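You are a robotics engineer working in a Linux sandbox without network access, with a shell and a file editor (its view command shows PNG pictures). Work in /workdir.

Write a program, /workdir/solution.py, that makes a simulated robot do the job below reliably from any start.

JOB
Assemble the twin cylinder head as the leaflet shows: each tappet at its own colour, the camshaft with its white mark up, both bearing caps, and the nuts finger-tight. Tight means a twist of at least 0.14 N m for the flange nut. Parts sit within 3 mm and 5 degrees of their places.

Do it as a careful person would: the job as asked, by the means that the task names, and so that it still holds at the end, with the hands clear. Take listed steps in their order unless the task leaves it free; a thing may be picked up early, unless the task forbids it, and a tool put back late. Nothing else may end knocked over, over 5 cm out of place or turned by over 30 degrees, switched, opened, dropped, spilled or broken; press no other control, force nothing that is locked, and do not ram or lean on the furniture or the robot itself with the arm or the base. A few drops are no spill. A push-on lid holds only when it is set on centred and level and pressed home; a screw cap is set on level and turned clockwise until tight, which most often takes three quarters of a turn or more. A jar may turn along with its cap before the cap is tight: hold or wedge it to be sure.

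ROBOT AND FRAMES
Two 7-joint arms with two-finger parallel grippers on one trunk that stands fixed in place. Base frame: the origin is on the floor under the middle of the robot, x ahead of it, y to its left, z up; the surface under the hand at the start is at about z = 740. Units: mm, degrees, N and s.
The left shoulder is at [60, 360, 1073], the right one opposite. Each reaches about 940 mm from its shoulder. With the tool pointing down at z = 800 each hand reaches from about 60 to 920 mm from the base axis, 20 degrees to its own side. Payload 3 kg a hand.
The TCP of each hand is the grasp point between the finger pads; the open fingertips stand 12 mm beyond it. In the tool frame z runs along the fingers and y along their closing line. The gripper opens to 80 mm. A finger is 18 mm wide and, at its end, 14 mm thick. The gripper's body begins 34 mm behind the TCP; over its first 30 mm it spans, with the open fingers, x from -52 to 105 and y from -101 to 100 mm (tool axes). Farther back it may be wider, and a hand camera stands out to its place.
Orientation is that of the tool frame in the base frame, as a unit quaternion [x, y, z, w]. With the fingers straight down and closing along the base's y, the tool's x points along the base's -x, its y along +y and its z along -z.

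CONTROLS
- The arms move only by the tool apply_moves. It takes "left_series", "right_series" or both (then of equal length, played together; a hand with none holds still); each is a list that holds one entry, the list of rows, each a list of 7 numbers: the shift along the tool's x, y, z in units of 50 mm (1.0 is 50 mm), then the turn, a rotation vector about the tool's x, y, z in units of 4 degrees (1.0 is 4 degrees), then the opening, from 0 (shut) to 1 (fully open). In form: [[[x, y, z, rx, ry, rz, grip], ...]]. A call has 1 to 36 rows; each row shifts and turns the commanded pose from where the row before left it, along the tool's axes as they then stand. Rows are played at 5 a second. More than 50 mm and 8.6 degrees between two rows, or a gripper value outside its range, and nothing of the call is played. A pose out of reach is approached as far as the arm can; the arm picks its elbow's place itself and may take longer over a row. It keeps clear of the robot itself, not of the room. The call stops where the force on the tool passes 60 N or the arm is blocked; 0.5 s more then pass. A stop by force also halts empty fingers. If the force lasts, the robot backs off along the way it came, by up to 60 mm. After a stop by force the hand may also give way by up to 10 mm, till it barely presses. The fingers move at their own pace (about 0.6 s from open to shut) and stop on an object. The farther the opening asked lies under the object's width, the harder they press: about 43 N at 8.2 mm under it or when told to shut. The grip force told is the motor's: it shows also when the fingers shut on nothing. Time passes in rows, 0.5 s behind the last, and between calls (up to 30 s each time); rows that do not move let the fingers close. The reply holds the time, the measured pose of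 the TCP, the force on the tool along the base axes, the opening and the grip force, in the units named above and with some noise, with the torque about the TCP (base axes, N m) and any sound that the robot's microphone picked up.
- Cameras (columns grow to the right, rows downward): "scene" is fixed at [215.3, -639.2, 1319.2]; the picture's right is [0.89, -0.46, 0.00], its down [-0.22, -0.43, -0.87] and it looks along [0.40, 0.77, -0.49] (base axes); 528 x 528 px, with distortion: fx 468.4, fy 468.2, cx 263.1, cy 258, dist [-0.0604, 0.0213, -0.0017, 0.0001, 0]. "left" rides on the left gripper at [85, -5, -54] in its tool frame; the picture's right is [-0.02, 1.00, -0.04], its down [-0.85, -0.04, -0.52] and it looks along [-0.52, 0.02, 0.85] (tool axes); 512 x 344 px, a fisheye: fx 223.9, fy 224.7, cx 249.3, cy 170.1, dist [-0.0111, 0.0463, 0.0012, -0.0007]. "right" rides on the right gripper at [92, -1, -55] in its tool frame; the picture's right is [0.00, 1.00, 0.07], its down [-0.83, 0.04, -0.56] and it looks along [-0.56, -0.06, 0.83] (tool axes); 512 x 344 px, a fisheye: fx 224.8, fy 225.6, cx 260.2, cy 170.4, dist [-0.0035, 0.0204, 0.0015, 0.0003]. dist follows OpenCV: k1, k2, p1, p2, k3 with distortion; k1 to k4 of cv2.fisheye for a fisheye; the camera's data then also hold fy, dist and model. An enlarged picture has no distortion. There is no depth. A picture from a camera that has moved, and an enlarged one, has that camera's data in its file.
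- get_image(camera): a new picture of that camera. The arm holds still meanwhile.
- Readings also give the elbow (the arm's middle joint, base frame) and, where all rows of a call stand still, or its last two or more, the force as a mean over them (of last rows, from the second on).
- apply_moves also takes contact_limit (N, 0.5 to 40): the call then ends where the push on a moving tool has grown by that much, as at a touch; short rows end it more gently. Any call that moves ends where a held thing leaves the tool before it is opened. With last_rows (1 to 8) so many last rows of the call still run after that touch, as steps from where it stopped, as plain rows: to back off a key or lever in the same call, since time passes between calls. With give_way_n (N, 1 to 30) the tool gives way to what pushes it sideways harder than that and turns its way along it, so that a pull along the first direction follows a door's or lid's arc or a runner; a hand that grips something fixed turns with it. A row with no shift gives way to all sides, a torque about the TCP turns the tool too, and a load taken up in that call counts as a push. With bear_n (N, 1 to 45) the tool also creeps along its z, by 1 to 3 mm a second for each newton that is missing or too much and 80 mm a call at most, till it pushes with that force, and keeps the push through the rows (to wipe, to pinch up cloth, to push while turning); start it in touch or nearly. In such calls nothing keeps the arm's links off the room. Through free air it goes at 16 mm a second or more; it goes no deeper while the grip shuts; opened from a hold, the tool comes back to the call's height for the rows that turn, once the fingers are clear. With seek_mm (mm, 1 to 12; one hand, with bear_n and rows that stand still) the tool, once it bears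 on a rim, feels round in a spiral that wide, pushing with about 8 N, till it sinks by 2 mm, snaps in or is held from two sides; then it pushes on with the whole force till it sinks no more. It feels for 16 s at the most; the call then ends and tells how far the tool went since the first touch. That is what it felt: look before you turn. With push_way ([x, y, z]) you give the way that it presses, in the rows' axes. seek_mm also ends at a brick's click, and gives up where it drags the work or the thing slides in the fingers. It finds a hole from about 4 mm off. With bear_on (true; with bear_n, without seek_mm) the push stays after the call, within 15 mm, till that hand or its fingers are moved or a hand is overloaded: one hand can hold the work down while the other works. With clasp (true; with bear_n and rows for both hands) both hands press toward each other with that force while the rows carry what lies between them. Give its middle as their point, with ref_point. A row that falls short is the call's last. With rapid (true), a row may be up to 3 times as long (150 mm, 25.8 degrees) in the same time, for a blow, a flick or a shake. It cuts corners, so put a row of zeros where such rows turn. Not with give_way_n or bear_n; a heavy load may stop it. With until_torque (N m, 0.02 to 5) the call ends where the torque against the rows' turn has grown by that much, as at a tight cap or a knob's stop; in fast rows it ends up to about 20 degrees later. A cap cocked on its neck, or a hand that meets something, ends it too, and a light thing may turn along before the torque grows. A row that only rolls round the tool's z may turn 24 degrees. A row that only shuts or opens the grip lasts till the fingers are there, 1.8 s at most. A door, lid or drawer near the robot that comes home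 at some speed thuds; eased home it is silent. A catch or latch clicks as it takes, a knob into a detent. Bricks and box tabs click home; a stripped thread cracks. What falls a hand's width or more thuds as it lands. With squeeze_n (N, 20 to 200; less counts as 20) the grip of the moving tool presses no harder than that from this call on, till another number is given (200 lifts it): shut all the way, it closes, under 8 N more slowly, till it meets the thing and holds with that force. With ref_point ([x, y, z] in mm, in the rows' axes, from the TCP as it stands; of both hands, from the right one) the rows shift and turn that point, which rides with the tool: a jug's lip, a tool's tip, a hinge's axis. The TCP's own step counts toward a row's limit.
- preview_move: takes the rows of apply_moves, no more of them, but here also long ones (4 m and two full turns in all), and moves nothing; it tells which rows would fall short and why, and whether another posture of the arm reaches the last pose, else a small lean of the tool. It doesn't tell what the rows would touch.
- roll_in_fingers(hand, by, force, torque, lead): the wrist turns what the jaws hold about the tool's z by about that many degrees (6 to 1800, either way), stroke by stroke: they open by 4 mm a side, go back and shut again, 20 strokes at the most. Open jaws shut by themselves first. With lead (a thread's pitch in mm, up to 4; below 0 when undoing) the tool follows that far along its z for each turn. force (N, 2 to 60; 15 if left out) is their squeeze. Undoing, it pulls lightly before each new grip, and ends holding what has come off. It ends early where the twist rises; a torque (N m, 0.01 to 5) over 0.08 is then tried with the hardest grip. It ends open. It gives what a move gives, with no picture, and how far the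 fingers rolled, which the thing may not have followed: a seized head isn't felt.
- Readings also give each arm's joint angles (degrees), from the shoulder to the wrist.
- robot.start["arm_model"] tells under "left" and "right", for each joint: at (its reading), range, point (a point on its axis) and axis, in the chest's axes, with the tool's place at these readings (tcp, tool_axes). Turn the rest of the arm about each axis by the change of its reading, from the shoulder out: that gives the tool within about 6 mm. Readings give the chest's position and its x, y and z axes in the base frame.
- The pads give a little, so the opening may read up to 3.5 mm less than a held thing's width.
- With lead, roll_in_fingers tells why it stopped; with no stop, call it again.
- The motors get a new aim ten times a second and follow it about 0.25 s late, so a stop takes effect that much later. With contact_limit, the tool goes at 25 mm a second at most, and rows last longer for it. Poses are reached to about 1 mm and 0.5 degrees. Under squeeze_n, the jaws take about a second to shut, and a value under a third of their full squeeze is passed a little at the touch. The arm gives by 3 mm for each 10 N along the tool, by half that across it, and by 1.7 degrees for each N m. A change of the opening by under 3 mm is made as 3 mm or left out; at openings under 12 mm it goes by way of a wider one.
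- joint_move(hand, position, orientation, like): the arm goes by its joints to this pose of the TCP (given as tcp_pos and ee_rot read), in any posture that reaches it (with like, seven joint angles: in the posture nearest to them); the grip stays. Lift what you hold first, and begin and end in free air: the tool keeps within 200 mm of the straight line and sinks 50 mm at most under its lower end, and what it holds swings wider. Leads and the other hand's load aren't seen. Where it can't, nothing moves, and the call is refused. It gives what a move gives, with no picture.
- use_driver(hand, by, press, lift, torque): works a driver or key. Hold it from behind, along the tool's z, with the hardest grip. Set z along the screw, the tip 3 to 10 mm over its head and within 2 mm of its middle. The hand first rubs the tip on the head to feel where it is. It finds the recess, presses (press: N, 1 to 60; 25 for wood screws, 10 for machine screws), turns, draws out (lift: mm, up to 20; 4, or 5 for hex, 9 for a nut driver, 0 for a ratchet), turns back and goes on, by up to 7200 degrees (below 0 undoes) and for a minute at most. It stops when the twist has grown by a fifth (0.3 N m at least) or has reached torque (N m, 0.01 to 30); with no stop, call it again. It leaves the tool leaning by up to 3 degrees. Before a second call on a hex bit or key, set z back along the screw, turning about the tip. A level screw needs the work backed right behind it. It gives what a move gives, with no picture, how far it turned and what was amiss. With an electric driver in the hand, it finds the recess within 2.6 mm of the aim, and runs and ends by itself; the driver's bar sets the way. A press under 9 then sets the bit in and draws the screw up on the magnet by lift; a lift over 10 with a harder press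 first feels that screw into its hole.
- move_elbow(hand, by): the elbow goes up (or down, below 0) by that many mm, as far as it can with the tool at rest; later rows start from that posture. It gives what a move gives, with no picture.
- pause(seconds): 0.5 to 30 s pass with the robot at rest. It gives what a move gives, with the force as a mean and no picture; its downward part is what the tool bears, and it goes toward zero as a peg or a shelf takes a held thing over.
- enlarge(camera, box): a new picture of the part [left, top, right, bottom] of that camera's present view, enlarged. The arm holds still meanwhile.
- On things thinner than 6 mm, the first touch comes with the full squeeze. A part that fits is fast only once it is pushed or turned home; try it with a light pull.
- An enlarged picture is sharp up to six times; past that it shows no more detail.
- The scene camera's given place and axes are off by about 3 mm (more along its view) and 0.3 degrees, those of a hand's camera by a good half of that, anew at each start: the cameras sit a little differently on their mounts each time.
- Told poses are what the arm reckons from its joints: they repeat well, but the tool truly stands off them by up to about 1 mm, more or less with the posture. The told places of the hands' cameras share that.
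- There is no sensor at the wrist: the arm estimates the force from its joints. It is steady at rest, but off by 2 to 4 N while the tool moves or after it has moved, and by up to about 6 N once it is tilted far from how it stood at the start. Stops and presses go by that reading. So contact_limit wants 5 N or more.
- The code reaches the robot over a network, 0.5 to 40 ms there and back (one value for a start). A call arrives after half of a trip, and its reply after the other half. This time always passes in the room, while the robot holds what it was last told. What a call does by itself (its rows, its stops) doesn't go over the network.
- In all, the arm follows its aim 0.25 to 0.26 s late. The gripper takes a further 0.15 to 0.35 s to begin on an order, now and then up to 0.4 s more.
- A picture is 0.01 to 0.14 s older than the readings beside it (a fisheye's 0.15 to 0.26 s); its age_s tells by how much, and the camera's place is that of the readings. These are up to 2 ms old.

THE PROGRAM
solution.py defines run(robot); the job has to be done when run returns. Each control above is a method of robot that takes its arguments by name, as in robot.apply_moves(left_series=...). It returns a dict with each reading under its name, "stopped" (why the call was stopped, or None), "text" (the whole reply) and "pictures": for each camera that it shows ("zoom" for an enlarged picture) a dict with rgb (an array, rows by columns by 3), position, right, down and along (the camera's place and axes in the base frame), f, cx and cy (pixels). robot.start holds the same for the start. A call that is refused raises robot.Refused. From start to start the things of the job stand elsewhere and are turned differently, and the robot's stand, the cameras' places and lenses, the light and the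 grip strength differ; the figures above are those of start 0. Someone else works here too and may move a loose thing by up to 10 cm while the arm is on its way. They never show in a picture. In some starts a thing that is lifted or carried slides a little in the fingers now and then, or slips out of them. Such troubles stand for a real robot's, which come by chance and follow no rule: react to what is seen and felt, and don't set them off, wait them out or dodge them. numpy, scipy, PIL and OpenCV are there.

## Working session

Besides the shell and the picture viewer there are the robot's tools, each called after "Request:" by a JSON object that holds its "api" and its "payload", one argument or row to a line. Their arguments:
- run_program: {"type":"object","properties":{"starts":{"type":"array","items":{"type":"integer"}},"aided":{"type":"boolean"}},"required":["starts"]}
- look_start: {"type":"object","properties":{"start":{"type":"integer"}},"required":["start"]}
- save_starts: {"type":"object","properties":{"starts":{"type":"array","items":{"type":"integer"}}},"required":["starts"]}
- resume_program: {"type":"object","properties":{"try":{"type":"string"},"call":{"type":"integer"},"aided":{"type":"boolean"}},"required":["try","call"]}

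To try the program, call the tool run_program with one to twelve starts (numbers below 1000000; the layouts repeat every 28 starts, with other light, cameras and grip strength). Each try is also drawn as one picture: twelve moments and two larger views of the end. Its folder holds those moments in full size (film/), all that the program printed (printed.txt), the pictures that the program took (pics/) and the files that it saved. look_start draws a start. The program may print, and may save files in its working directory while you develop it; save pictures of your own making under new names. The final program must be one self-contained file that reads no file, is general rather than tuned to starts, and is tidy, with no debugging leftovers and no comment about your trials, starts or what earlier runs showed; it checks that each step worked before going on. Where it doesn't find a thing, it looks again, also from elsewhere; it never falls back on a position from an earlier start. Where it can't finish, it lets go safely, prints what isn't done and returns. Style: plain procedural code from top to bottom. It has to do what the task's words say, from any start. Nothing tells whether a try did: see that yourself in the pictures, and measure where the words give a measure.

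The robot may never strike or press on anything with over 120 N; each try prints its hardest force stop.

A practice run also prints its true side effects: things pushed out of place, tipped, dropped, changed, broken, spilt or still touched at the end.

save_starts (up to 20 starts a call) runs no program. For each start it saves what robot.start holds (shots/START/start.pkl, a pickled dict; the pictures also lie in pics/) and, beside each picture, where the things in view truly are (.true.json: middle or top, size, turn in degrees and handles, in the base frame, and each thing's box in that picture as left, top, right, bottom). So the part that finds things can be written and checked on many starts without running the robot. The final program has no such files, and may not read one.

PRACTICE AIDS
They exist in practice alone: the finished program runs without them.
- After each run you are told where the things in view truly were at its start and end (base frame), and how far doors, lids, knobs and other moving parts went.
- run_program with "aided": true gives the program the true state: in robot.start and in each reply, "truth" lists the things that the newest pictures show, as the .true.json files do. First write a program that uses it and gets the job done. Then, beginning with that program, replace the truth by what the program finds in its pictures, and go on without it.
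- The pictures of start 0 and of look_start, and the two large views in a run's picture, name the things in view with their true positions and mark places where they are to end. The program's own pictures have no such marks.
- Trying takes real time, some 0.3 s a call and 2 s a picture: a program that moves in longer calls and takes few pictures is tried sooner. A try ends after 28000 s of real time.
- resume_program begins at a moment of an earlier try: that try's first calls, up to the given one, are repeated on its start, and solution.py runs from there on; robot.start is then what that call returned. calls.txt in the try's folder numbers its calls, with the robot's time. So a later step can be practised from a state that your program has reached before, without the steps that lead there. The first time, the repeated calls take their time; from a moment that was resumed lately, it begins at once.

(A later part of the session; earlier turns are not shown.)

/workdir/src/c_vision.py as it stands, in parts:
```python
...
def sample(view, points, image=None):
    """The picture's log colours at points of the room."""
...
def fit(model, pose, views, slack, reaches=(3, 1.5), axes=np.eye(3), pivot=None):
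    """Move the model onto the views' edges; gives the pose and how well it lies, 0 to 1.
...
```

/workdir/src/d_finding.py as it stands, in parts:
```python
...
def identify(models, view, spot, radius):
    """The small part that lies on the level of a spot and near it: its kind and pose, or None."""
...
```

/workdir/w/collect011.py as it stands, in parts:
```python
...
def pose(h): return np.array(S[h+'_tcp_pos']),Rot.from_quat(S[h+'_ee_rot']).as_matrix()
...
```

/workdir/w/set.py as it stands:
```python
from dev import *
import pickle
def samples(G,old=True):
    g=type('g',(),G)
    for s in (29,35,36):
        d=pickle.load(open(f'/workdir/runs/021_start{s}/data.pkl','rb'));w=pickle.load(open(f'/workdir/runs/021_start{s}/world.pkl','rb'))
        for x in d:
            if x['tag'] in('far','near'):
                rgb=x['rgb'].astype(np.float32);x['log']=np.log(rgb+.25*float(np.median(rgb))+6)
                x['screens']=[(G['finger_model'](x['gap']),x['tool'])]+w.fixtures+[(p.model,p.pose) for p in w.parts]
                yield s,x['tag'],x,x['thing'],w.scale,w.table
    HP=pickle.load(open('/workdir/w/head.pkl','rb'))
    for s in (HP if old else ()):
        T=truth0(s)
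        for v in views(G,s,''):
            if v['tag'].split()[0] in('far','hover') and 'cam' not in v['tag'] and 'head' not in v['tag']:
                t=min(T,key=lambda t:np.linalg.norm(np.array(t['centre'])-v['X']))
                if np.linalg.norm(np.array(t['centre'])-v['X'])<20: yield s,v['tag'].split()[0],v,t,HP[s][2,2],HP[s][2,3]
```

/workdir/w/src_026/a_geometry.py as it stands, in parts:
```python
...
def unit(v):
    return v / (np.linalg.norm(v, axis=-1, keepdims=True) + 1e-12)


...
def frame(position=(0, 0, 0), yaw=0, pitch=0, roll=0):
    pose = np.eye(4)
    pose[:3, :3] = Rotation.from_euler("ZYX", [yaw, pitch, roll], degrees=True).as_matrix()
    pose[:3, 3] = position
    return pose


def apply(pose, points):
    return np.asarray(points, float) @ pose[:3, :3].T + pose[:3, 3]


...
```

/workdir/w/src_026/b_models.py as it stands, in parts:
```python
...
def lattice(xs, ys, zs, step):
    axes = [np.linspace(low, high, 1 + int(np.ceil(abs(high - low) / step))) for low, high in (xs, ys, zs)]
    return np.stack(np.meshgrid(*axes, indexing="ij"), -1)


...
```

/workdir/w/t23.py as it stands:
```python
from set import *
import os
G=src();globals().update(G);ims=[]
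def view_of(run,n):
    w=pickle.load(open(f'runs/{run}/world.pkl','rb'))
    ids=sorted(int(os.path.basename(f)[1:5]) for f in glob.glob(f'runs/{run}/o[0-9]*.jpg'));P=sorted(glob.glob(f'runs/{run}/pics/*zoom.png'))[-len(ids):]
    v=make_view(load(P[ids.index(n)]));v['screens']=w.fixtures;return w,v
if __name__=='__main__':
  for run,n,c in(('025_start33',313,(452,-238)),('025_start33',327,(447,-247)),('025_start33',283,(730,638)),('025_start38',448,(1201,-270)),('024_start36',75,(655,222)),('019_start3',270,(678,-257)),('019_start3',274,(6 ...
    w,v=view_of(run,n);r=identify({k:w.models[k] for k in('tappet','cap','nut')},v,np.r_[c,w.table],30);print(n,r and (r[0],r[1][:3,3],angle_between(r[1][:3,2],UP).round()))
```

View /workdir/w/m.png

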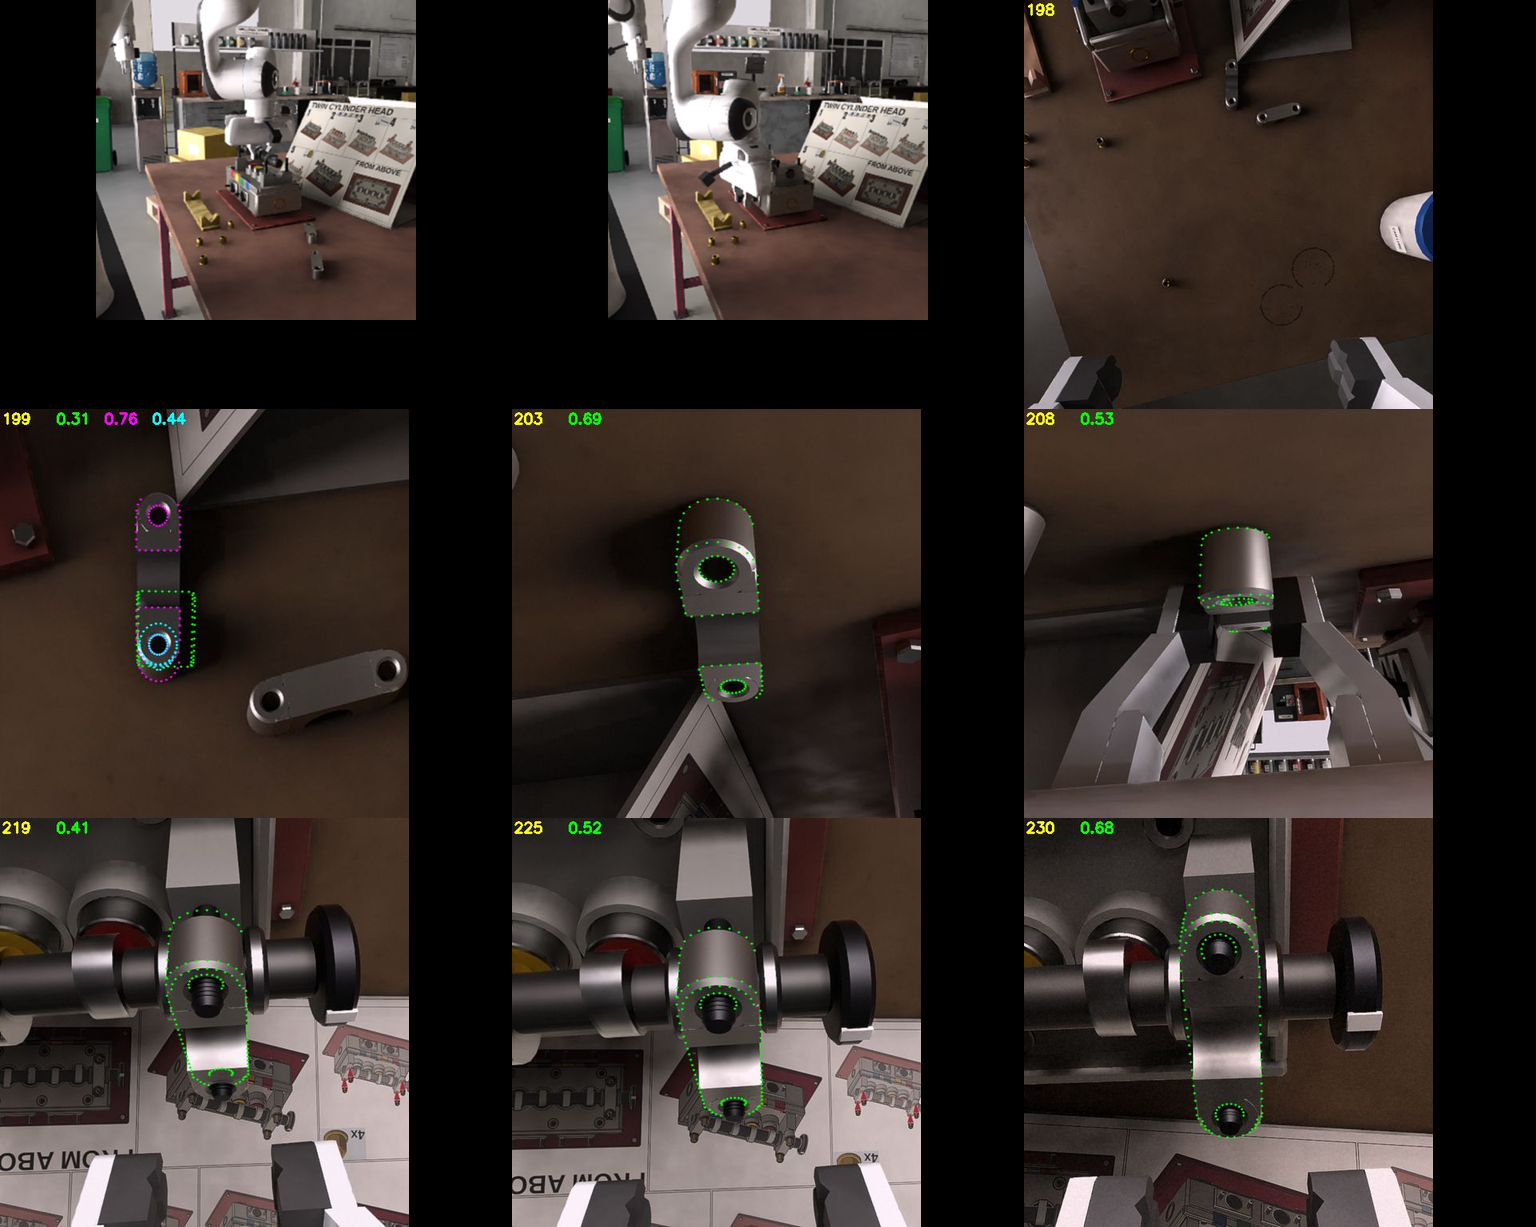

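```bash
cd /workdir && cat > w/t32.py <<'E'
from t23 import *
import re
def stat(model,pose,view):
    facing=unit(view["pose"][:3,3]-pose[:3,3])@pose[:3,2];top=model['corners'][:,2].max()
    pts=apply(pose,top/9*lattice((-5,5),(-16,16),(9*np.sign(facing),)*2,2)[:,:,0])
    light=np.median(sample(view,pts).mean(2),0)
    return round(float(abs(facing)),1),round(float(np.ptp(light)),2),round(float(abs(light[2:]-light[:-2]).max()),2)
R={0:[],1:[]}
for f in sorted(glob.glob('runs/02[5678]*/debug.txt')):
    run=f.split('/')[1]
    for m in re.finditer(r'^ *(\d+) .*identify.*-> \(cap,P\(\[ *(\S+) +(\S+) +([^\] ]+) *\] y(\S+) t([\d.]+)',open(f).read(),re.M):
        n,x,y,z,yaw,t=map(float,m.groups())
        if 20<t<160 or (t<20 and n%3 and run!='028_start97'): continue
        try: w,v=view_of(run,int(n))
        except Exception as e: continue
        P,sc=fit(w.models['cap'],frame((x,y,z),yaw,180*(t>90)),[v],(3,3,1,1,1,3),(4,2,1))
        R[int(t>90)].append((stat(w.models['cap'],P,v)[::-1],run[1:3]+run[9:],int(n)))
print('up',len(R[0]),sorted(R[0])[-16:]);print('down',len(R[1]),sorted(R[1])[:12])
E
python3 w/t32.py
```

```text
up 57 [((0.06, 0.19, 0.8), '28117', 159), ((0.06, 0.21, 1.0), '2788', 60), ((0.06, 0.28, 0.6), '2897', 326), ((0.07, 0.1, 1.0), '2789', 57), ((0.07, 0.13, 1.0), '2790', 57), ((0.07, 0.16, 1.0), '2662', 54), ((0.07, 0.19, 0.9), '2795', 105), ((0.07, 0.21, 0.8), '2787', 87), ((0.08, 0.15, 0.8), '2784', 87), ((0.09, 0.2, 0.8), '2531', 381), ((0.1, 0.22, 0.8), '2790', 234), ((0.61, 0.73, 0.7), '2897', 203), ((0.66, 0.7, 0.9), '2897', 199), ((0.99, 1.68, 0.8), '2897', 279), ((1.07, 1.65, 0.8), '2897', 230), ((1.14, 1.71, 0.8), '2897', 253)]
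down 13 [((0.03, 0.11, 1.0), '2790', 382), ((0.66, 0.88, 0.9), '2791', 114), ((0.67, 0.69, 0.9), '2789', 96), ((0.77, 1.01, 1.0), '28116', 308), ((0.79, 0.86, 1.0), '28116', 297), ((0.8, 1.03, 1.0), '28116', 328), ((0.82, 1.06, 1.0), '28116', 358), ((0.83, 1.05, 1.0), '28116', 338), ((0.83, 1.06, 1.0), '28116', 316), ((0.83, 1.06, 1.0), '28116', 344), ((0.86, 1.09, 1.0), '28116', 351), ((0.98, 1.48, 0.9), '2897', 302)]
```

```bash
cd /workdir && wc -l src/*.py && cat w/build.sh && cat src/a_geometry.py src/b_models.py
```

```text
   88 src/a_geometry.py
  202 src/b_models.py
  203 src/c_vision.py
  341 src/d_finding.py
  262 src/e_motion.py
  205 src/f_survey.py
  154 src/g_plan.py
  287 src/h_handle.py
   60 src/z_run.py
 1802 total
#!/bin/bash
cd /workdir; cat src/*.py > solution.py; for f in "$@"; do cat w/$f.py >> solution.py; done; python3 -c "import solution"
"""Assemble the twin cylinder head: tappets, camshaft, bearing caps, nuts.

Things are found by laying the edges of small solid models over the pictures of
the hand cameras. Lengths are in mm, angles in degrees, poses are 4 x 4 matrices.
"""
import itertools
from types import SimpleNamespace

import cv2
import numpy as np
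from scipy import ndimage
from scipy.spatial import ConvexHull
from scipy.spatial.transform import Rotation

# ---------------------------------------------------------------- geometry

UP = np.array([0.0, 0.0, 1.0])


def unit(v):
    return v / (np.linalg.norm(v, axis=-1, keepdims=True) + 1e-12)


def wrap(angle, period=360):
    return (angle + period / 2) % period - period / 2


def frame(position=(0, 0, 0), yaw=0, pitch=0, roll=0):
    pose = np.eye(4)
    pose[:3, :3] = Rotation.from_euler("ZYX", [yaw, pitch, roll], degrees=True).as_matrix()
    pose[:3, 3] = position
    return pose


def apply(pose, points):
    return np.asarray(points, float) @ pose[:3, :3].T + pose[:3, 3]


def inverse(pose):
    return np.linalg.inv(pose)


def shifted(pose, by):
    pose = pose.copy()
    pose[:3, 3] += by
    return pose


def at_height(pose, z):
    return shifted(pose, (z - pose[2, 3]) * UP)


def end_for_end(pose):
    return frame(pose[:3, 3], 180) @ frame(-pose[:3, 3]) @ pose


def heading(pose):
    return np.degrees(np.arctan2(pose[1, 0], pose[0, 0]))


def angle_between(a, b):
    return np.degrees(np.arccos(np.clip(unit(a) @ unit(b), -1, 1)))


def turn_between(a, b):
    return np.degrees(np.arccos(np.clip((np.sum(a[:3, :3] * b[:3, :3]) - 1) / 2, -1, 1)))


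def distance(a, b):
    return np.linalg.norm(a[:3, 3] - b[:3, 3])


def magnified(pose, factor, centre):
    return frame(centre) @ np.diag([factor, factor, factor, 1]) @ frame(-centre) @ pose


def blend(start, goal, part):
    turn = Rotation.from_matrix(start[:3, :3].T @ goal[:3, :3]).as_rotvec()
    pose = shifted(start, part * (goal - start)[:3, 3])
    pose[:3, :3] = start[:3, :3] @ Rotation.from_rotvec(part * turn).as_matrix()
    return pose


def tool_frame(position, yaw=0, pitch=0, roll=0):
    """A hand with its fingers down; pitch leans it about the closing line, camera up."""
    return frame(position, yaw, 0, roll) @ frame(pitch=pitch + 180)


# ---------------------------------------------------------------- models
# Sizes are nominal; the scale of the whole set is measured on the head.
# The head's frame lies on the table: x runs along the bores, y away from the colour patches.

COLOURS = ("red", "yellow", "green", "blue")
BORE_X = (-60, -20, 20, 60)
SADDLE_X, STUD_Y = 95, 28
PLATE_Z, FLOOR_Z, RIM_Z, BORE_Z, SADDLE_Z, STUD_Z = 6, 77, 89.1, 92, 116.7, 150.4
TAPPET_HEIGHT, CAP_HEIGHT, NUT_HEIGHT, REST_Z = 26, 18, 14, 32


def ring(radius, z, x=0, y=0, count=32, phase=0):
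    a = np.radians(phase + np.arange(count) * 360 / count)
    return np.c_[x + radius * np.cos(a), y + radius * np.sin(a), np.full(count, z)]


def lathe(profile, x=0, y=0, count=32):
    return np.vstack([ring(radius, z, x, y, count) for radius, z in profile])


def block(xs, ys, zs):
    return np.array(list(itertools.product(xs, ys, zs)), float)


def lattice(xs, ys, zs, step):
    axes = [np.linspace(low, high, 1 + int(np.ceil(abs(high - low) / step))) for low, high in (xs, ys, zs)]
    return np.stack(np.meshgrid(*axes, indexing="ij"), -1)


def line_samples(a, b, step, normals, crisp, darker=(0, 0, 0), sunk=0):
    """Rows of: point, tangent, two face normals, way to the darker side, crisp, sunk."""
    a, b = np.array(a, float), np.array(b, float)
    count = max(1, round(np.linalg.norm(b - a) / step))
    return [np.r_[a + (b - a) * (i + 0.5) / count, unit(b - a), normals[0], normals[1],
                  darker, crisp, sunk] for i in range(count)]


def marking(corners, normal, step, dark=0, sunk=0, closed=True):
    """An outline on a face; dark is 1 if its inside is darker and -1 if it is lighter."""
    corners = np.array(corners, float)
    rows = []
    for a, b in zip(corners, np.roll(corners, -1, 0)[:None if closed else -1]):
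        inward = corners.mean(0) - (a + b) / 2
        rows += line_samples(a, b, step, (normal, normal), 1, dark * unit(inward), sunk)
    return rows


def build(clouds, step, markings=(), plain=()):
    """A model of convex solids; the plain ones only hide things and give no edges."""
    rows, solids = list(markings), []
    for index, cloud in enumerate(list(clouds) + list(plain)):
        hull = ConvexHull(cloud)
        solids.append({"planes": np.unique(hull.equations.round(4), axis=0),
                       "corners": cloud[hull.vertices]})
        if index >= len(clouds):
            continue
        for face, others in enumerate(hull.neighbors):
            for k, other in enumerate(others):
                normals = hull.equations[[face, other], :3]
                a, b = cloud[np.delete(hull.simplices[face], k)]
                bend = normals[0] @ normals[1]
                if face < other and bend < 0.9995:
                    rows += line_samples(a, b, step, normals, bend < 0.85)
    return {"solids": solids, "edges": np.array(rows),
            "corners": np.vstack([solid["corners"] for solid in solids])}


def scaled(model, scale):
    edges = model["edges"].copy()
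    edges[:, :3] *= scale
    solids = [{"planes": solid["planes"] * [1, 1, 1, scale], "corners": solid["corners"] * scale}
              for solid in model["solids"]]
    return {"solids": solids, "edges": edges, "corners": model["corners"] * scale}


def tappet_model():
    top = TAPPET_HEIGHT / 2
    body = lathe([(13.9, -top), (14.95, 1.05 - top), (14.95, top - 0.7), (14.3, top)])
    return build([body], 3, marking(ring(12.8, top + 0.1), UP, 3))


def nut_model():
    top = NUT_HEIGHT / 2
    hexagon = np.vstack([lathe([(7.5, 2 - top), (7.5, top - 1.3)], count=6), ring(6.2, top, count=24)])
    flange = lathe([(8.75, -top), (8.75, 1.4 - top), (8.2, 2 - top)], count=24)
    holes = (marking(ring(4.35, top - 0.65, count=24), UP, 2, 1, 0.65)
             + marking(ring(4.35, 0.65 - top, count=24), -UP, 2, 1, 0.65))
    return build([hexagon, flange], 2, holes)


def cap_model():
    top = CAP_HEIGHT / 2
    profile = [(10, -top), (10, top - 1.4), (8.6, top)]
    bosses = [lathe(profile, y=y, count=24) for y in (-STUD_Y, STUD_Y)]
    marks = [edge for edge in build(bosses, 3)["edges"] if abs(edge[1]) > STUD_Y]
    for y, side in itertools.product((-STUD_Y, STUD_Y), (-1, 1)):
        marks += marking(ring(4.4, side * (top - 1.5), y=y, count=20), side * UP, 3, 1, 1.5)
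    a = np.radians(np.arange(0, 181, 15))
    for side in (-1, 1):
        across = np.array([side, 0.0, 0.0])
        arch = np.c_[np.full(len(a), side * 10), 12.3 * np.cos(a), 12.3 * np.sin(a) - top]
        marks += marking(arch, across, 3, closed=False)
        marks += line_samples((side * 10, -STUD_Y, top), (side * 10, STUD_Y, top), 3, (across, UP), 1)
        marks += line_samples((-10, side * 12.3, -top), (10, side * 12.3, -top), 3, (-UP, -UP), 1)
        for end in (-1, 1):
            marks += line_samples((side * 10, end * 12.3, -top), (side * 10, end * STUD_Y, -top),
                                  3, (across, -UP), 1)
    return build([], 3, marks, bosses + [block((-10, 10), (-STUD_Y, STUD_Y), (-top, top))])


def camshaft_model():
    """x runs along the shaft, away from the disc; the white mark is up."""
    profiles = [[(10.4, -130), (10.4, 110.5), (9, 112)],
                [(19, -140), (20.8, -138), (20.8, -132), (19, -130)]]
    profiles += [[(11.9, x - 9.5), (11.9, x + 9.5)] for x in (-SADDLE_X, SADDLE_X)]
    profiles += [[(13.7, x - 3.2), (15.2, x - 1.7), (15.2, x + 1.7), (13.7, x + 3.2)]
                 for x in (-SADDLE_X - 14.5, -SADDLE_X + 14.5)]
    clouds = [lathe(profile, count=24)[:, [2, 0, 1]] for profile in profiles]
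    lobe = np.vstack([lathe([(radius, -6.15), (radius, 6.15)], y=lift, count=24)
                      for radius, lift in ((13.4, 0), (11.2, 8.8))])[:, [2, 0, 1]]
    clouds += [apply(frame((x, 0, 0), roll=roll), lobe) for x, roll in zip(BORE_X, (77, -31, 31, -77))]
    mark = [(-140, -3.2, 20.9), (-129.6, -3.2, 20.9), (-129.6, 3.2, 20.9), (-140, 3.2, 20.9)]
    return build(clouds, 4, marking(mark, UP, 1.5, -1))


def rest_model():
    """The camshaft's wooden rest."""
    clouds = [block((-110, 110), (-22, 22), (0, 6))]
    for x, side in itertools.product((-SADDLE_X, SADDLE_X), (-1, 1)):
        section = [(0, 6), (22, 6), (22, 30.7), (15.7, 30.7), (0, 15)]
        clouds.append(np.array([(x + dx, side * y, z) for dx in (-8, 8) for y, z in section], float))
    return build(clouds, 5)


def head_model():
    plate = block((-150, 150), (-85, 85), (0, PLATE_Z))
    marks, clouds = marking(plate[[1, 3, 7, 5]], UP, 12), []
    plain = [plate, block((-115, 115), (-62, 62), (PLATE_Z, FLOOR_Z)), block((-70, 70), (-68, 68), (28, 68))]
    plain += [block((x - 4, x + 4), (-82, 82), (44, 52)) for x in (-63, -17, 17, 63)]
    for side in (-1, 1):
        plain += [block((-115, 115), (side * 55, side * 62), (FLOOR_Z, RIM_Z)),
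                  block((side * 109, side * 115), (-62, 62), (FLOOR_Z, RIM_Z))]
        plain += [lathe([(6, PLATE_Z), (6, PLATE_Z + 5)], side * 140, y, 6) for y in (-75, 75)]
    for x in BORE_X:
        plain.append(lathe([(20, FLOOR_Z), (20, BORE_Z)], x, count=16))
        marks += marking(ring(20, BORE_Z, x), UP, 5, -1) + marking(ring(15.15, BORE_Z - 1.4, x), UP, 5, 1, 1.4)
        marks += marking([(x - 11, -61, RIM_Z), (x - 11, -54.5, RIM_Z), (x + 11, -54.5, RIM_Z),
                          (x + 11, -61, RIM_Z)], UP, 2.5, closed=False)
    for x, y in itertools.product((-78, 0, 78), (-43, 43)):
        marks += marking(ring(4.2, FLOOR_Z + 0.8, x, y, 20), UP, 3, 1)
    for x, side in itertools.product((-SADDLE_X, SADDLE_X), (-1, 1)):
        clouds += [block((x - 10.1, x + 10.1), (side * 12.1, side * 38), (FLOOR_Z, SADDLE_Z)),
                   lathe([(3.8, SADDLE_Z), (3.8, STUD_Z - 1.5), (2.9, STUD_Z)], x, side * STUD_Y, 16)]
        plain.append(block((x - 10, x + 10), (0, side * 13), (FLOOR_Z, SADDLE_Z - 12)))
    return build(clouds, 4, marks, plain)


def leaflet_model(margin=0):
    """A wedge that holds the leaflet and its stand, from the middle of its foot."""
    section = [(1 - margin, 0), (154, 265 + margin), (160 + margin, 265 + margin), (195 + margin, 0)]
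    wedge = np.array([(side * (210 + margin), y, z) for side in (-1, 1) for y, z in section], float)
    sheet = [(-210, 0, 1), (210, 0, 1), (210, 148.5, 258), (-210, 148.5, 258)]
    return build([], 8, marking(sheet, (0, -0.87, 0.5), 8, -1), [wedge])


def finger_model(gap):
    """Both fingers and the palm in the tool's frame, with the edges of the black pads."""
    front, back = np.array([1.0, 0, 0]), np.array([0, 0, -1.0])
    marks, plain = [], [block((-24, 24), (-101, 101), (-100, -34))]
    for side in (-1, 1):
        y = side * (gap / 2 + np.array([0, 8.2, 9.5, 15, 18, 26]))
        plain += [block((-9, 9), y[[0, 3]], (-5, 12)),
                  np.vstack([block((-9, 9), y[[1, 3]], (-5,)), block((-10, 10), y[[4, 5]], (-21,))]),
                  block((-10, 10), y[[3, 5]], (-34, -21))]
        marks += line_samples((9, y[2], -4), (9, y[2], 8), 0.7, (front, front), 1, (0, -side, 0))
        marks += line_samples((8, y[1], -5), (-7, y[1], -5), 1.5, (back, back), 1, (0, -side, 0), 0.3)
        marks += line_samples((9, y[0] + side, -5), (9, y[1] - side, -5), 0.4, (front, front), 1, back)
    return build([], 1, marks, plain)


def shell(xs, ys, zs, step):
    """Points on the faces of a box."""
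    points = lattice(xs, ys, zs, step)
    inner = np.zeros(points.shape[:3], bool)
    inner[1:-1, 1:-1, 1:-1] = True
    return points[~inner]


def hand_points(camera, gap):
    """Points all over the fingers, palm, wrist and camera, in the tool's frame."""
    finger = np.vstack([shell((-9, 9), (1, 15), (-5, 12), 4), shell((-10, 10), (13, 21), (-13, -13), 4),
                        shell((-10, 10), (15, 26), (-30, -21), 5)]) + (0, gap / 2, 0)
    return np.vstack([finger, finger * (1, -1, 1),
                      shell((-22, 22), (-102, 102), (-40, -34), 6),
                      shell((-26, 26), (-102, 102), (-62, -50), 12),
                      shell((-32, 32), (-104, 104), (-100, -75), 13),
                      shell((-54, -32), (-22, 22), (-84, -39), 7),
                      shell((-17, 25), (-18, 18), (-36, 9), 7) + camera,
                      shell((35, 75), (-15, 15), (-135, -85), 15),
                      lathe([(46, -105), (50, -130), (65, -155), (70, -200), (70, -260)], count=24)])
```

```bash
cd /workdir && cat src/e_motion.py src/g_plan.py
```

```text
# ---------------------------------------------------------------- the arms and their cameras


def read_tool(reading, hand):
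    pose = frame(reading[hand + "_tcp_pos"])
    pose[:3, :3] = Rotation.from_quat(reading[hand + "_ee_rot"]).as_matrix()
    return pose


def new_arm(robot, hand):
    """An arm's state: aim is the pose it was last told, tool the one it reached."""
    start, joints = robot.start, robot.start["arm_model"][hand]
    tool, lens = read_tool(start, hand), make_view(robot.get_image(camera=hand)["pictures"][hand])
    shoulder = start["chest position"] + np.array(joints["point"][0]) @ np.array(start["chest axes"])
    return SimpleNamespace(
        robot=robot, hand=hand, shoulder=shoulder, twist=np.mean(joints["range"][6]), aim=tool, tool=tool,
        opening=80.0, gap=80.0, lens=lens, told_mount=inverse(tool) @ lens["pose"],
        mount=inverse(tool) @ lens["pose"], part=None, held=None,
        parking=tool_frame(shoulder + (270, 160 * np.sign(shoulder[1]), 50)))


def note(arm, reply, resync=False):
    """Take in a reply. The aim is drawn toward the reached place, so the next move makes up the miss."""
    arm.tool, arm.gap = read_tool(reply, arm.hand), reply[arm.hand + "_finger_gap"]
    if "left the tool" in (reply["stopped"] or ""):
        arm.gap = 0.0
    arrived = not reply["stopped"] and distance(arm.tool, arm.aim) < 9 and turn_between(arm.tool, arm.aim) < 1.5
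    arm.aim = shifted(arm.aim, 0.6 * (arm.tool - arm.aim)[:3, 3]) if arrived and not resync else arm.tool
    return arrived


def rows_through(arm, poses):
    rows = []
    for before, after in zip([arm.aim] + poses, poses):
        step = inverse(before) @ after
        turn = Rotation.from_matrix(step[:3, :3]).as_rotvec(degrees=True)
        rows.append(np.r_[step[:3, 3] / 50, turn / 4, arm.opening / 80].tolist())
    return {arm.hand + "_series": [rows]}


def play(arm, poses, **options):
    """Move through the poses, one a row; tells whether the hand got to the last."""
    for first in range(0, len(poses), 36):
        batch = poses[first:first + 36]
        reply = arm.robot.apply_moves(**rows_through(arm, batch), **options)
        arm.aim = batch[-1]
        if not note(arm, reply):
            return False
    return True


def rows_for(start, goal, step):
    return max(distance(start, goal) / step, turn_between(start, goal) / 8)


def eased(rows):
    """Fractions of a move, one a row, so that it starts and ends gently."""
    count = max(1, int(np.ceil(1.5 * rows)))
    share = np.arange(1, count + 1) / count
    return share ** 2 * (3 - 2 * share)


def line(start, goal, step):
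    return [blend(start, goal, part) for part in eased(rows_for(start, goal, step))]


def move(arm, goal, step=20, **options):
    return play(arm, line(arm.aim, goal, step) + [goal], **options)


def move_exactly(arm, goal, step=4, tolerance=0.45):
    """Move with a light touch, and again until the hand stands right; false if it met something."""
    for _ in range(4):
        if not move(arm, goal, step, contact_limit=9):
            return False
        if np.linalg.norm((goal - arm.tool)[:3, 3] * (1, 1, 0.5)) < tolerance:
            break
    return True


def set_fingers(arm, opening):
    arm.opening = float(np.clip(opening, 0, 80))
    play(arm, [arm.aim] * 3)


def to_polar(arm, pose):
    """Azimuth, radius and height about the shoulder, and the tool's twist, pitch and roll."""
    x, y, _ = pose[:3, 3] - arm.shoulder
    azimuth = np.degrees(np.arctan2(y, x))
    yaw = np.degrees(np.arctan2(-pose[0, 1], pose[1, 1]))
    return np.array([azimuth, np.hypot(x, y), pose[2, 3], arm.twist + wrap(yaw - azimuth - arm.twist),
                     *lean_for(pose[2, :3])])


def from_polar(arm, polar):
    azimuth, radius, z, twist, pitch, roll = polar
    return tool_frame(apply(frame(arm.shoulder * (1, 1, 0), azimuth), (radius, 0, z)), azimuth + twist, pitch, roll)


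def lean_for(direction):
    """The pitch and roll at which this direction of the tool points up."""
    x, y, z = direction
    return np.degrees([np.arctan2(x, -z), np.arcsin(np.clip(y, -1, 1))])


def strain(arm, pose):
    """0 where the arm stands at ease, 1 and more where it cannot reach."""
    wrist = pose[:3, 3] - 207 * pose[:3, 2] - arm.shoulder
    outward = unit(wrist * (1, 1, 0))
    twist = np.degrees(np.arctan2(-pose[0, 1], pose[1, 1]) - np.arctan2(wrist[1], wrist[0]))
    wrist -= 88 * unit(outward - pose[:3, 2] * (outward @ pose[:3, 2]))
    nearest = np.linalg.norm(np.r_[wrist[:2], max(wrist[2], 0)])
    return max(0.0, (np.linalg.norm(wrist) - 630) / 75, (290 - nearest) / 60, (abs(wrap(twist - arm.twist)) - 110) / 42)


def sweep(arm, stops, step):
    """A smooth way through polar places, which keeps the wrist within its range."""
    poses = [from_polar(arm, stop) for stop in stops]
    rows = np.cumsum([0] + [rows_for(start, goal, step) + 1e-6 for start, goal in zip(poses, poses[1:])])
    return [from_polar(arm, [np.interp(part * rows[-1], rows, column) for column in stops.T])
            for part in eased(rows[-1])]


def known_things(world, without=None):
    held = [arm.part for arm in world.arms] + [without]
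    return world.fixtures + [(part.model, part.pose) for part in world.parts
                             if not any(part is other for other in held)]


def clearance(points, things, limit=25):
    """The least room between the points and the things, up to a limit."""
    for model, pose in things:
        local = apply(inverse(pose), points)
        local = local[within(local, model["corners"], limit)]
        for solid in model["solids"] if len(local) else ():
            near = local[within(local, solid["corners"], max(limit, 0))]
            if len(near):
                limit = min(limit, (near @ solid["planes"][:, :3].T + solid["planes"][:, 3]).max(1).min())
    return limit


def within(points, corners, margin):
    return ((points > corners.min(0) - margin) & (points < corners.max(0) + margin)).all(1)


def room_for(world, points, pose, without=None, limit=10):
    """The room that points of the hand have at this pose; none if they reach the table."""
    points = apply(pose, points)
    return clearance(points, known_things(world, without), limit) if points[:, 2].min() > world.table + 1 else 0


def body_of(arm, opening):
    return hand_points(arm.mount[:3, 3], opening)


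def climb(world, arm, body, stops):
    """For each polar place in turn, the height that clears everything up to there."""
    heights = [world.table + 75]
    for stop in stops:
        z = max(heights[-1], stop[2])
        while room_for(world, body, at_height(from_polar(arm, stop), z), limit=20) < 18:
            z += 10
        heights.append(z)
    return np.array(heights[1:])


def route(world, arm, goal):
    """A low way up, over everything and down to the goal, and how many of its poses are well clear."""
    first, last = to_polar(arm, arm.aim), to_polar(arm, goal)
    stops = np.linspace(first, last, 2 + int(distance(arm.aim, goal) / 25 + np.abs(last - first)[3:].sum() / 15))
    body = body_of(arm, max(arm.gap, arm.opening))
    if arm.part:
        body = np.vstack([body, apply(arm.held, arm.part.model["edges"][:, :3])])
        stops[:, 2] = stops[:, 2].min()
    heights = np.minimum(climb(world, arm, body, stops), climb(world, arm, body, stops[::-1])[::-1])
    stops[:, 2] = ndimage.grey_dilation(heights, structure=-20.0 * np.maximum(abs(np.arange(-15, 16)) - 1, 0))
    step = 22 if arm.part else 38
    up = line(arm.aim, from_polar(arm, stops[0]), step) + sweep(arm, stops, step)
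    down = line(up[-1], goal, step)
    clear = list(itertools.takewhile(lambda pose: room_for(world, body, pose) > 9, down))
    return up + down, len(up + clear)


def travel(world, arm, goal):
    """Follow the route to the goal, feeling the way where room is short; tells whether the hand got there."""
    way, clear = route(world, arm, goal)
    if not play(arm, way[:clear] + [way[clear - 1]]):
        return False
    return clear == len(way) or move(arm, goal, 8, contact_limit=12)


def make_way(world, arm):
    """Park every hand but this one."""
    for other in world.arms:
        if other is not arm and distance(other.aim, other.parking) > 30:
            travel(world, other, other.parking)


def can_follow(world, arm, goal):
    """Park the other hand and ask whether this one can travel to the goal."""
    make_way(world, arm)
    way, _ = route(world, arm, goal)
    try:
        reply = arm.robot.preview_move(**rows_through(arm, way[::-(len(way) // 36 + 1)][::-1]))
    except arm.robot.Refused:
        return False
    return not any("fall short" in key for key in reply)


def picture(world, arm, point, radius, without=None):
    """An enlarged view of the room round a point; what else is known may hide things in it."""
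    ball = point + radius * unit(shell((-1, 1), (-1, 1), (-1, 1), 0.5))
    pixels = project(dict(arm.lens, pose=arm.tool @ arm.mount), ball)
    middle, (height, _, _) = arm.lens["cx"], arm.lens["rgb"].shape
    low = np.clip(pixels.min(0), (middle - 210, 0), (middle + 190, height - 20))
    high = np.clip(pixels.max(0), low + 20, (middle + 210, height))
    reply = arm.robot.enlarge(camera=arm.hand, box=[int(value) for value in (*low, *high)])
    view = make_view(reply["pictures"]["zoom"])
    view["tool"] = view["pose"] @ inverse(arm.told_mount)
    view["pose"] = view["tool"] @ arm.mount
    view["fingers"] = [(finger_model(arm.gap), view["tool"])]
    view["screens"] = view["fingers"] + known_things(world, without)
    if arm.part and arm.part is not without:
        view["screens"].append((arm.part.model, view["tool"] @ arm.held))
    return view


def calibrate_camera(world, arm):
    """Find where the camera truly sits from how it sees the open fingers."""
    for opening in (80, 60, 40):
        set_fingers(arm, opening)
        view = dict(picture(world, arm, arm.tool[:3, 3], opening / 2 + 16), pose=arm.mount, screens=[])
        error, score = fit(finger_model(arm.gap), np.eye(4), [view], (3, 3, 3, 0.05, 0.05, 0.05),
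                           (5, 3, 1.5, 0.8), pivot=arm.mount[:3, 3])
        if score > 0.7:
            arm.mount = inverse(error) @ arm.mount
            return


def go_and_see(world, eye, target, arms=None):
    """Bring a camera as near to the eye point as an arm allows, facing the target; gives that arm."""
    options = []
    for arm, back, yaw, pitch in itertools.product(arms or world.arms, (0, -60, 60, -120, 120, 200, 300, 400),
                                                   range(-180, 180, 20), (0, 12, 24)):
        place = eye - back * unit((eye - arm.shoulder) * (1, 1, 0))
        pose = tool_frame(place, yaw, pitch) @ frame(-arm.mount[:3, 3])
        askew = angle_between(target - place, pose[:3, :3] @ (-0.36, 0, 0.93))
        effort = strain(arm, pose)
        if effort < 0.9:
            switch = distance(arm.aim, arm.parking) < 30
            cost = abs(back) / 20 + (askew / 12) ** 2 + 2 * effort + turn_between(arm.parking, pose) / 50 + switch
            options.append((cost, arm, pose))
    things = known_things(world)
    options = ((arm, pose) for _, arm, pose in sorted(options, key=lambda option: option[0])
               if clearance(apply(pose, body_of(arm, 80)), things) > 20)
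    for arm, pose in itertools.islice(options, 0, 40, 4):
        arm.opening = 80.0
        if can_follow(world, arm, pose) and travel(world, arm, pose):
            return arm
    raise RuntimeError("no hand gets to where it could see the work")


# ---------------------------------------------------------------- planning a grip

HOVER = 60
LEAD = 1.25
ENTRY = {"tappet": 14.5, "camshaft": 15.5, "cap": 33.7, "nut": 15.7}  # a part engages this high over its seat
GUIDED = {"tappet": 7, "camshaft": 2, "cap": 20, "nut": 11}  # and may be let go from this high


def list_seats(world):
    """The parts' places in the leaflet's order, each with all poses at which its part fits."""
    places = [("tappet", colour, (x, 0, FLOOR_Z + 0.5 + TAPPET_HEIGHT / 2), 15)
              for x, colour in zip(BORE_X, world.colours)]
    places += [("camshaft", None, (0, 0, SADDLE_Z), 360)]
    places += [("cap", None, (x, 0, SADDLE_Z + 0.3 + CAP_HEIGHT / 2), 180) for x in (-SADDLE_X, SADDLE_X)]
    places += [("nut", None, (x, y, SADDLE_Z + 0.6 + CAP_HEIGHT + NUT_HEIGHT / 2), 15)
               for x in (-SADDLE_X, SADDLE_X) for y in (STUD_Y, -STUD_Y)]
    return [SimpleNamespace(kind=kind, colour=colour, part=None, done=False,
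                            poses=[world.head @ frame(np.multiply(place, world.scale), yaw)
                                   for yaw in range(0, 360, step)])
            for kind, colour, place, step in places]


def pinches(world, part):
    """Ways to pinch a part: a cost, the point between the pads, their closing line's yaw and roll, a twist.

    With a twist the hand stands askew, and the part turns into line as the fingers shut.
    """
    up = part.pose[2, 2]
    endwise = [(5, (0, 0, 0), side * UP) for side in (-1, 1)]
    if part.kind == "tappet":
        ways = [(0, (0, 0, 8 * up), across) for across in ring(1, 0, count=24)] + endwise
    elif part.kind == "nut":
        ways = [(k % 2 * 1.5, (0, 0, 2.5 * up), across)
                for k, across in enumerate(ring(1, 0, count=12, phase=30))] + endwise
    elif part.kind == "camshaft":
        ways = [(cost, (x, 0, 0), across) for x, cost in ((0, 0), (-40, 2))
                for across in ring(1, 0, count=24)[:, [2, 0, 1]]]
    else:
        ways = [(abs(y) / 8, (0, y, 4 * up), across) for across in ring(1, 0, count=4)[:, [0, 2, 1]]
                for y in ((-20, 20) if abs(across[2]) > 0.5 else (0, -20, 20, -27, 27))]
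        ways += [(4, (0, 0, 4 * up), (0, side, 0)) for side in (-1, 1)]
    result = []
    for cost, point, across in ways:
        x, y, z = part.pose[:3, :3] @ across
        yaw, roll = np.degrees([np.arctan2(-x, y), np.arcsin(np.clip(z, -1, 1))])
        twists = [0, -20, 20, -35, 35] if part.kind == "cap" or rolls(part.kind, part.pose) else [0]
        along_head = wrap(heading(world.head) - yaw, 90)
        if part.kind != "camshaft" and abs(along_head) <= max(twists) + 15:
            twists.append(along_head)
        result += [(cost + abs(twist) / 8 + (twist != 0), apply(part.pose, np.multiply(point, world.scale)),
                    yaw, roll, twist) for twist in twists if abs(roll) < 35]
    return result


def span(model, held):
    """How wide a held part is between the pads."""
    points = apply(held, model["edges"][:, :3])
    return 2 * abs(points[(abs(points[:, 0]) < 9.5) & (points[:, 2] < 12.5), 1]).max(initial=0)


def table_lean(kind, held):
    """The pitch and roll, as far as the table allows, that bring a held part nearest to upright."""
    up = held[:3, 2]
    level = np.cross(held[:3, 0 if kind == "camshaft" else 1], (0, 1, 0))
    if kind in ("cap", "camshaft") and np.linalg.norm(level) > 0.7 and up[2] > -0.3:
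        up = (0, np.copysign(1, up[1]), 0) - np.sign(level[2]) * level
    return np.clip(lean_for(up), (-26, -27), (42, 27))


def drawn_back(tool, by=HOVER):
    """The hand's pose farther up, along the faces of its pads."""
    return shifted(tool, by * unit(UP - tool[2, 1] * tool[:3, 1]))


def distrust(world, arm, pose):
    """A cost for poses like those at which this hand has failed."""
    return 3 * sum(other is arm and distance(pose, failed) < 40 and turn_between(pose, failed) < 25
                   for other, failed in world.failures)


def plan_seating(world, arm, part, held, seat):
    """The cost and the pose at which a part held like this can be seated, or None."""
    if angle_between(held[:3, 2], -UP) > 50 or part.colour != seat.colour:
        return None
    body, options = body_of(arm, span(part.model, held) + 6), []
    for pose in seat.poses:
        tool = shifted(pose @ inverse(held), (GUIDED[part.kind] - 2) * world.scale * UP)
        effort = strain(arm, tool)
        if effort < (1.4 if arm.part else 1):
            turn = turn_between(arm.aim, tool) / 60 if arm.part else 0
            options.append((4 * effort + turn + distrust(world, arm, tool), pose, tool))
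    best = None
    for cost, pose, tool in sorted(options, key=lambda option: option[0]):
        if best and cost > best[0] - 0.5:
            break
        room = room_for(world, body, tool, part)
        cost += max(0, 5 - room) / 2
        if room > 1 and (not best or cost < best[0]):
            best = cost, pose
    return best


def list_grips(world, part):
    """Every grip on a part that an arm can reach, with a first guess at its cost."""
    grips = []
    pitches = (0, 12, -12, 24, -24, 34, -30, 42, -38, 49)
    for (cost, point, yaw, roll, twist), pitch in itertools.product(pinches(world, part), pitches):
        below = {"nut": 5.5, "camshaft": 10}.get(part.kind, 7) * world.scale
        beyond = max(3, (below - 9 * abs(np.sin(np.radians(pitch)))) / np.cos(np.radians(pitch)))
        square, tool = (tool_frame(point, yaw + turn, pitch, roll) @ frame((0, 0, beyond - 12)) for turn in (0, twist))
        held = inverse(square) @ part.pose
        width = span(part.model, inverse(tool) @ part.pose)
        tilt_left = angle_between((tool_frame(point, 0, *table_lean(part.kind, held)) @ held)[:3, 2], UP)
        cost += (max(pitch, -2 * pitch) + abs(roll)) / 12 + tilt_left / 3
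        for arm in world.arms:
            effort = strain(arm, tool)
            if effort < 1 and width < 77.5:
                detour = turn_between(arm.aim, tool) / 70 + (distance(arm.aim, arm.parking) < 30)
                total = cost + 4 * effort + detour + distrust(world, arm, tool)
                grips += [SimpleNamespace(arm=arm, part=part, tool=shifted(tool, -shallow * tool[:3, 2]),
                                          held=shifted(held, shallow * UP), opening=min(80, width + 2 * margin),
                                          checked=False, cost=total + extra)
                          for margin, shallow, extra in ((5, 0, 0), (2.2, 0, 2), (2.2, 3, 8))]
    return grips


def further_cost(world, seat, grip):
    """What a grip costs in room, in sight of the part and in the work that follows."""
    arm, part = grip.arm, grip.part
    room = room_for(world, body_of(arm, grip.opening), grip.tool, part)
    if room < 1:
        return np.inf
    view = dict(arm.lens, pose=drawn_back(grip.tool) @ arm.mount, screens=known_things(world, part))
    unseen = 1 - in_sight(view, apply(part.pose, part.model["edges"][::5, :3]) + UP).mean()
    seating = plan_seating(world, arm, part, grip.held, seat)
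    return (10 - room) / 3 + 12 * unseen + (seating[0] if seating else 12)


def plan_grip(world, parts, seat):
    """The cheapest grip that the robot can carry out; parts that allow none have to be found anew."""
    grips = [grip for part in parts for grip in list_grips(world, part)]
    while grips:
        grips.sort(key=lambda grip: -grip.cost)
        grip = grips.pop()
        if not grip.checked:
            grip.cost, grip.checked = grip.cost + further_cost(world, seat, grip) - 1.5, True
            grips += [grip] if np.isfinite(grip.cost) else []
        elif can_follow(world, grip.arm, grip.tool):
            return grip
    for part in parts:
        forget(world, part, doubtful=True)
    return None
```

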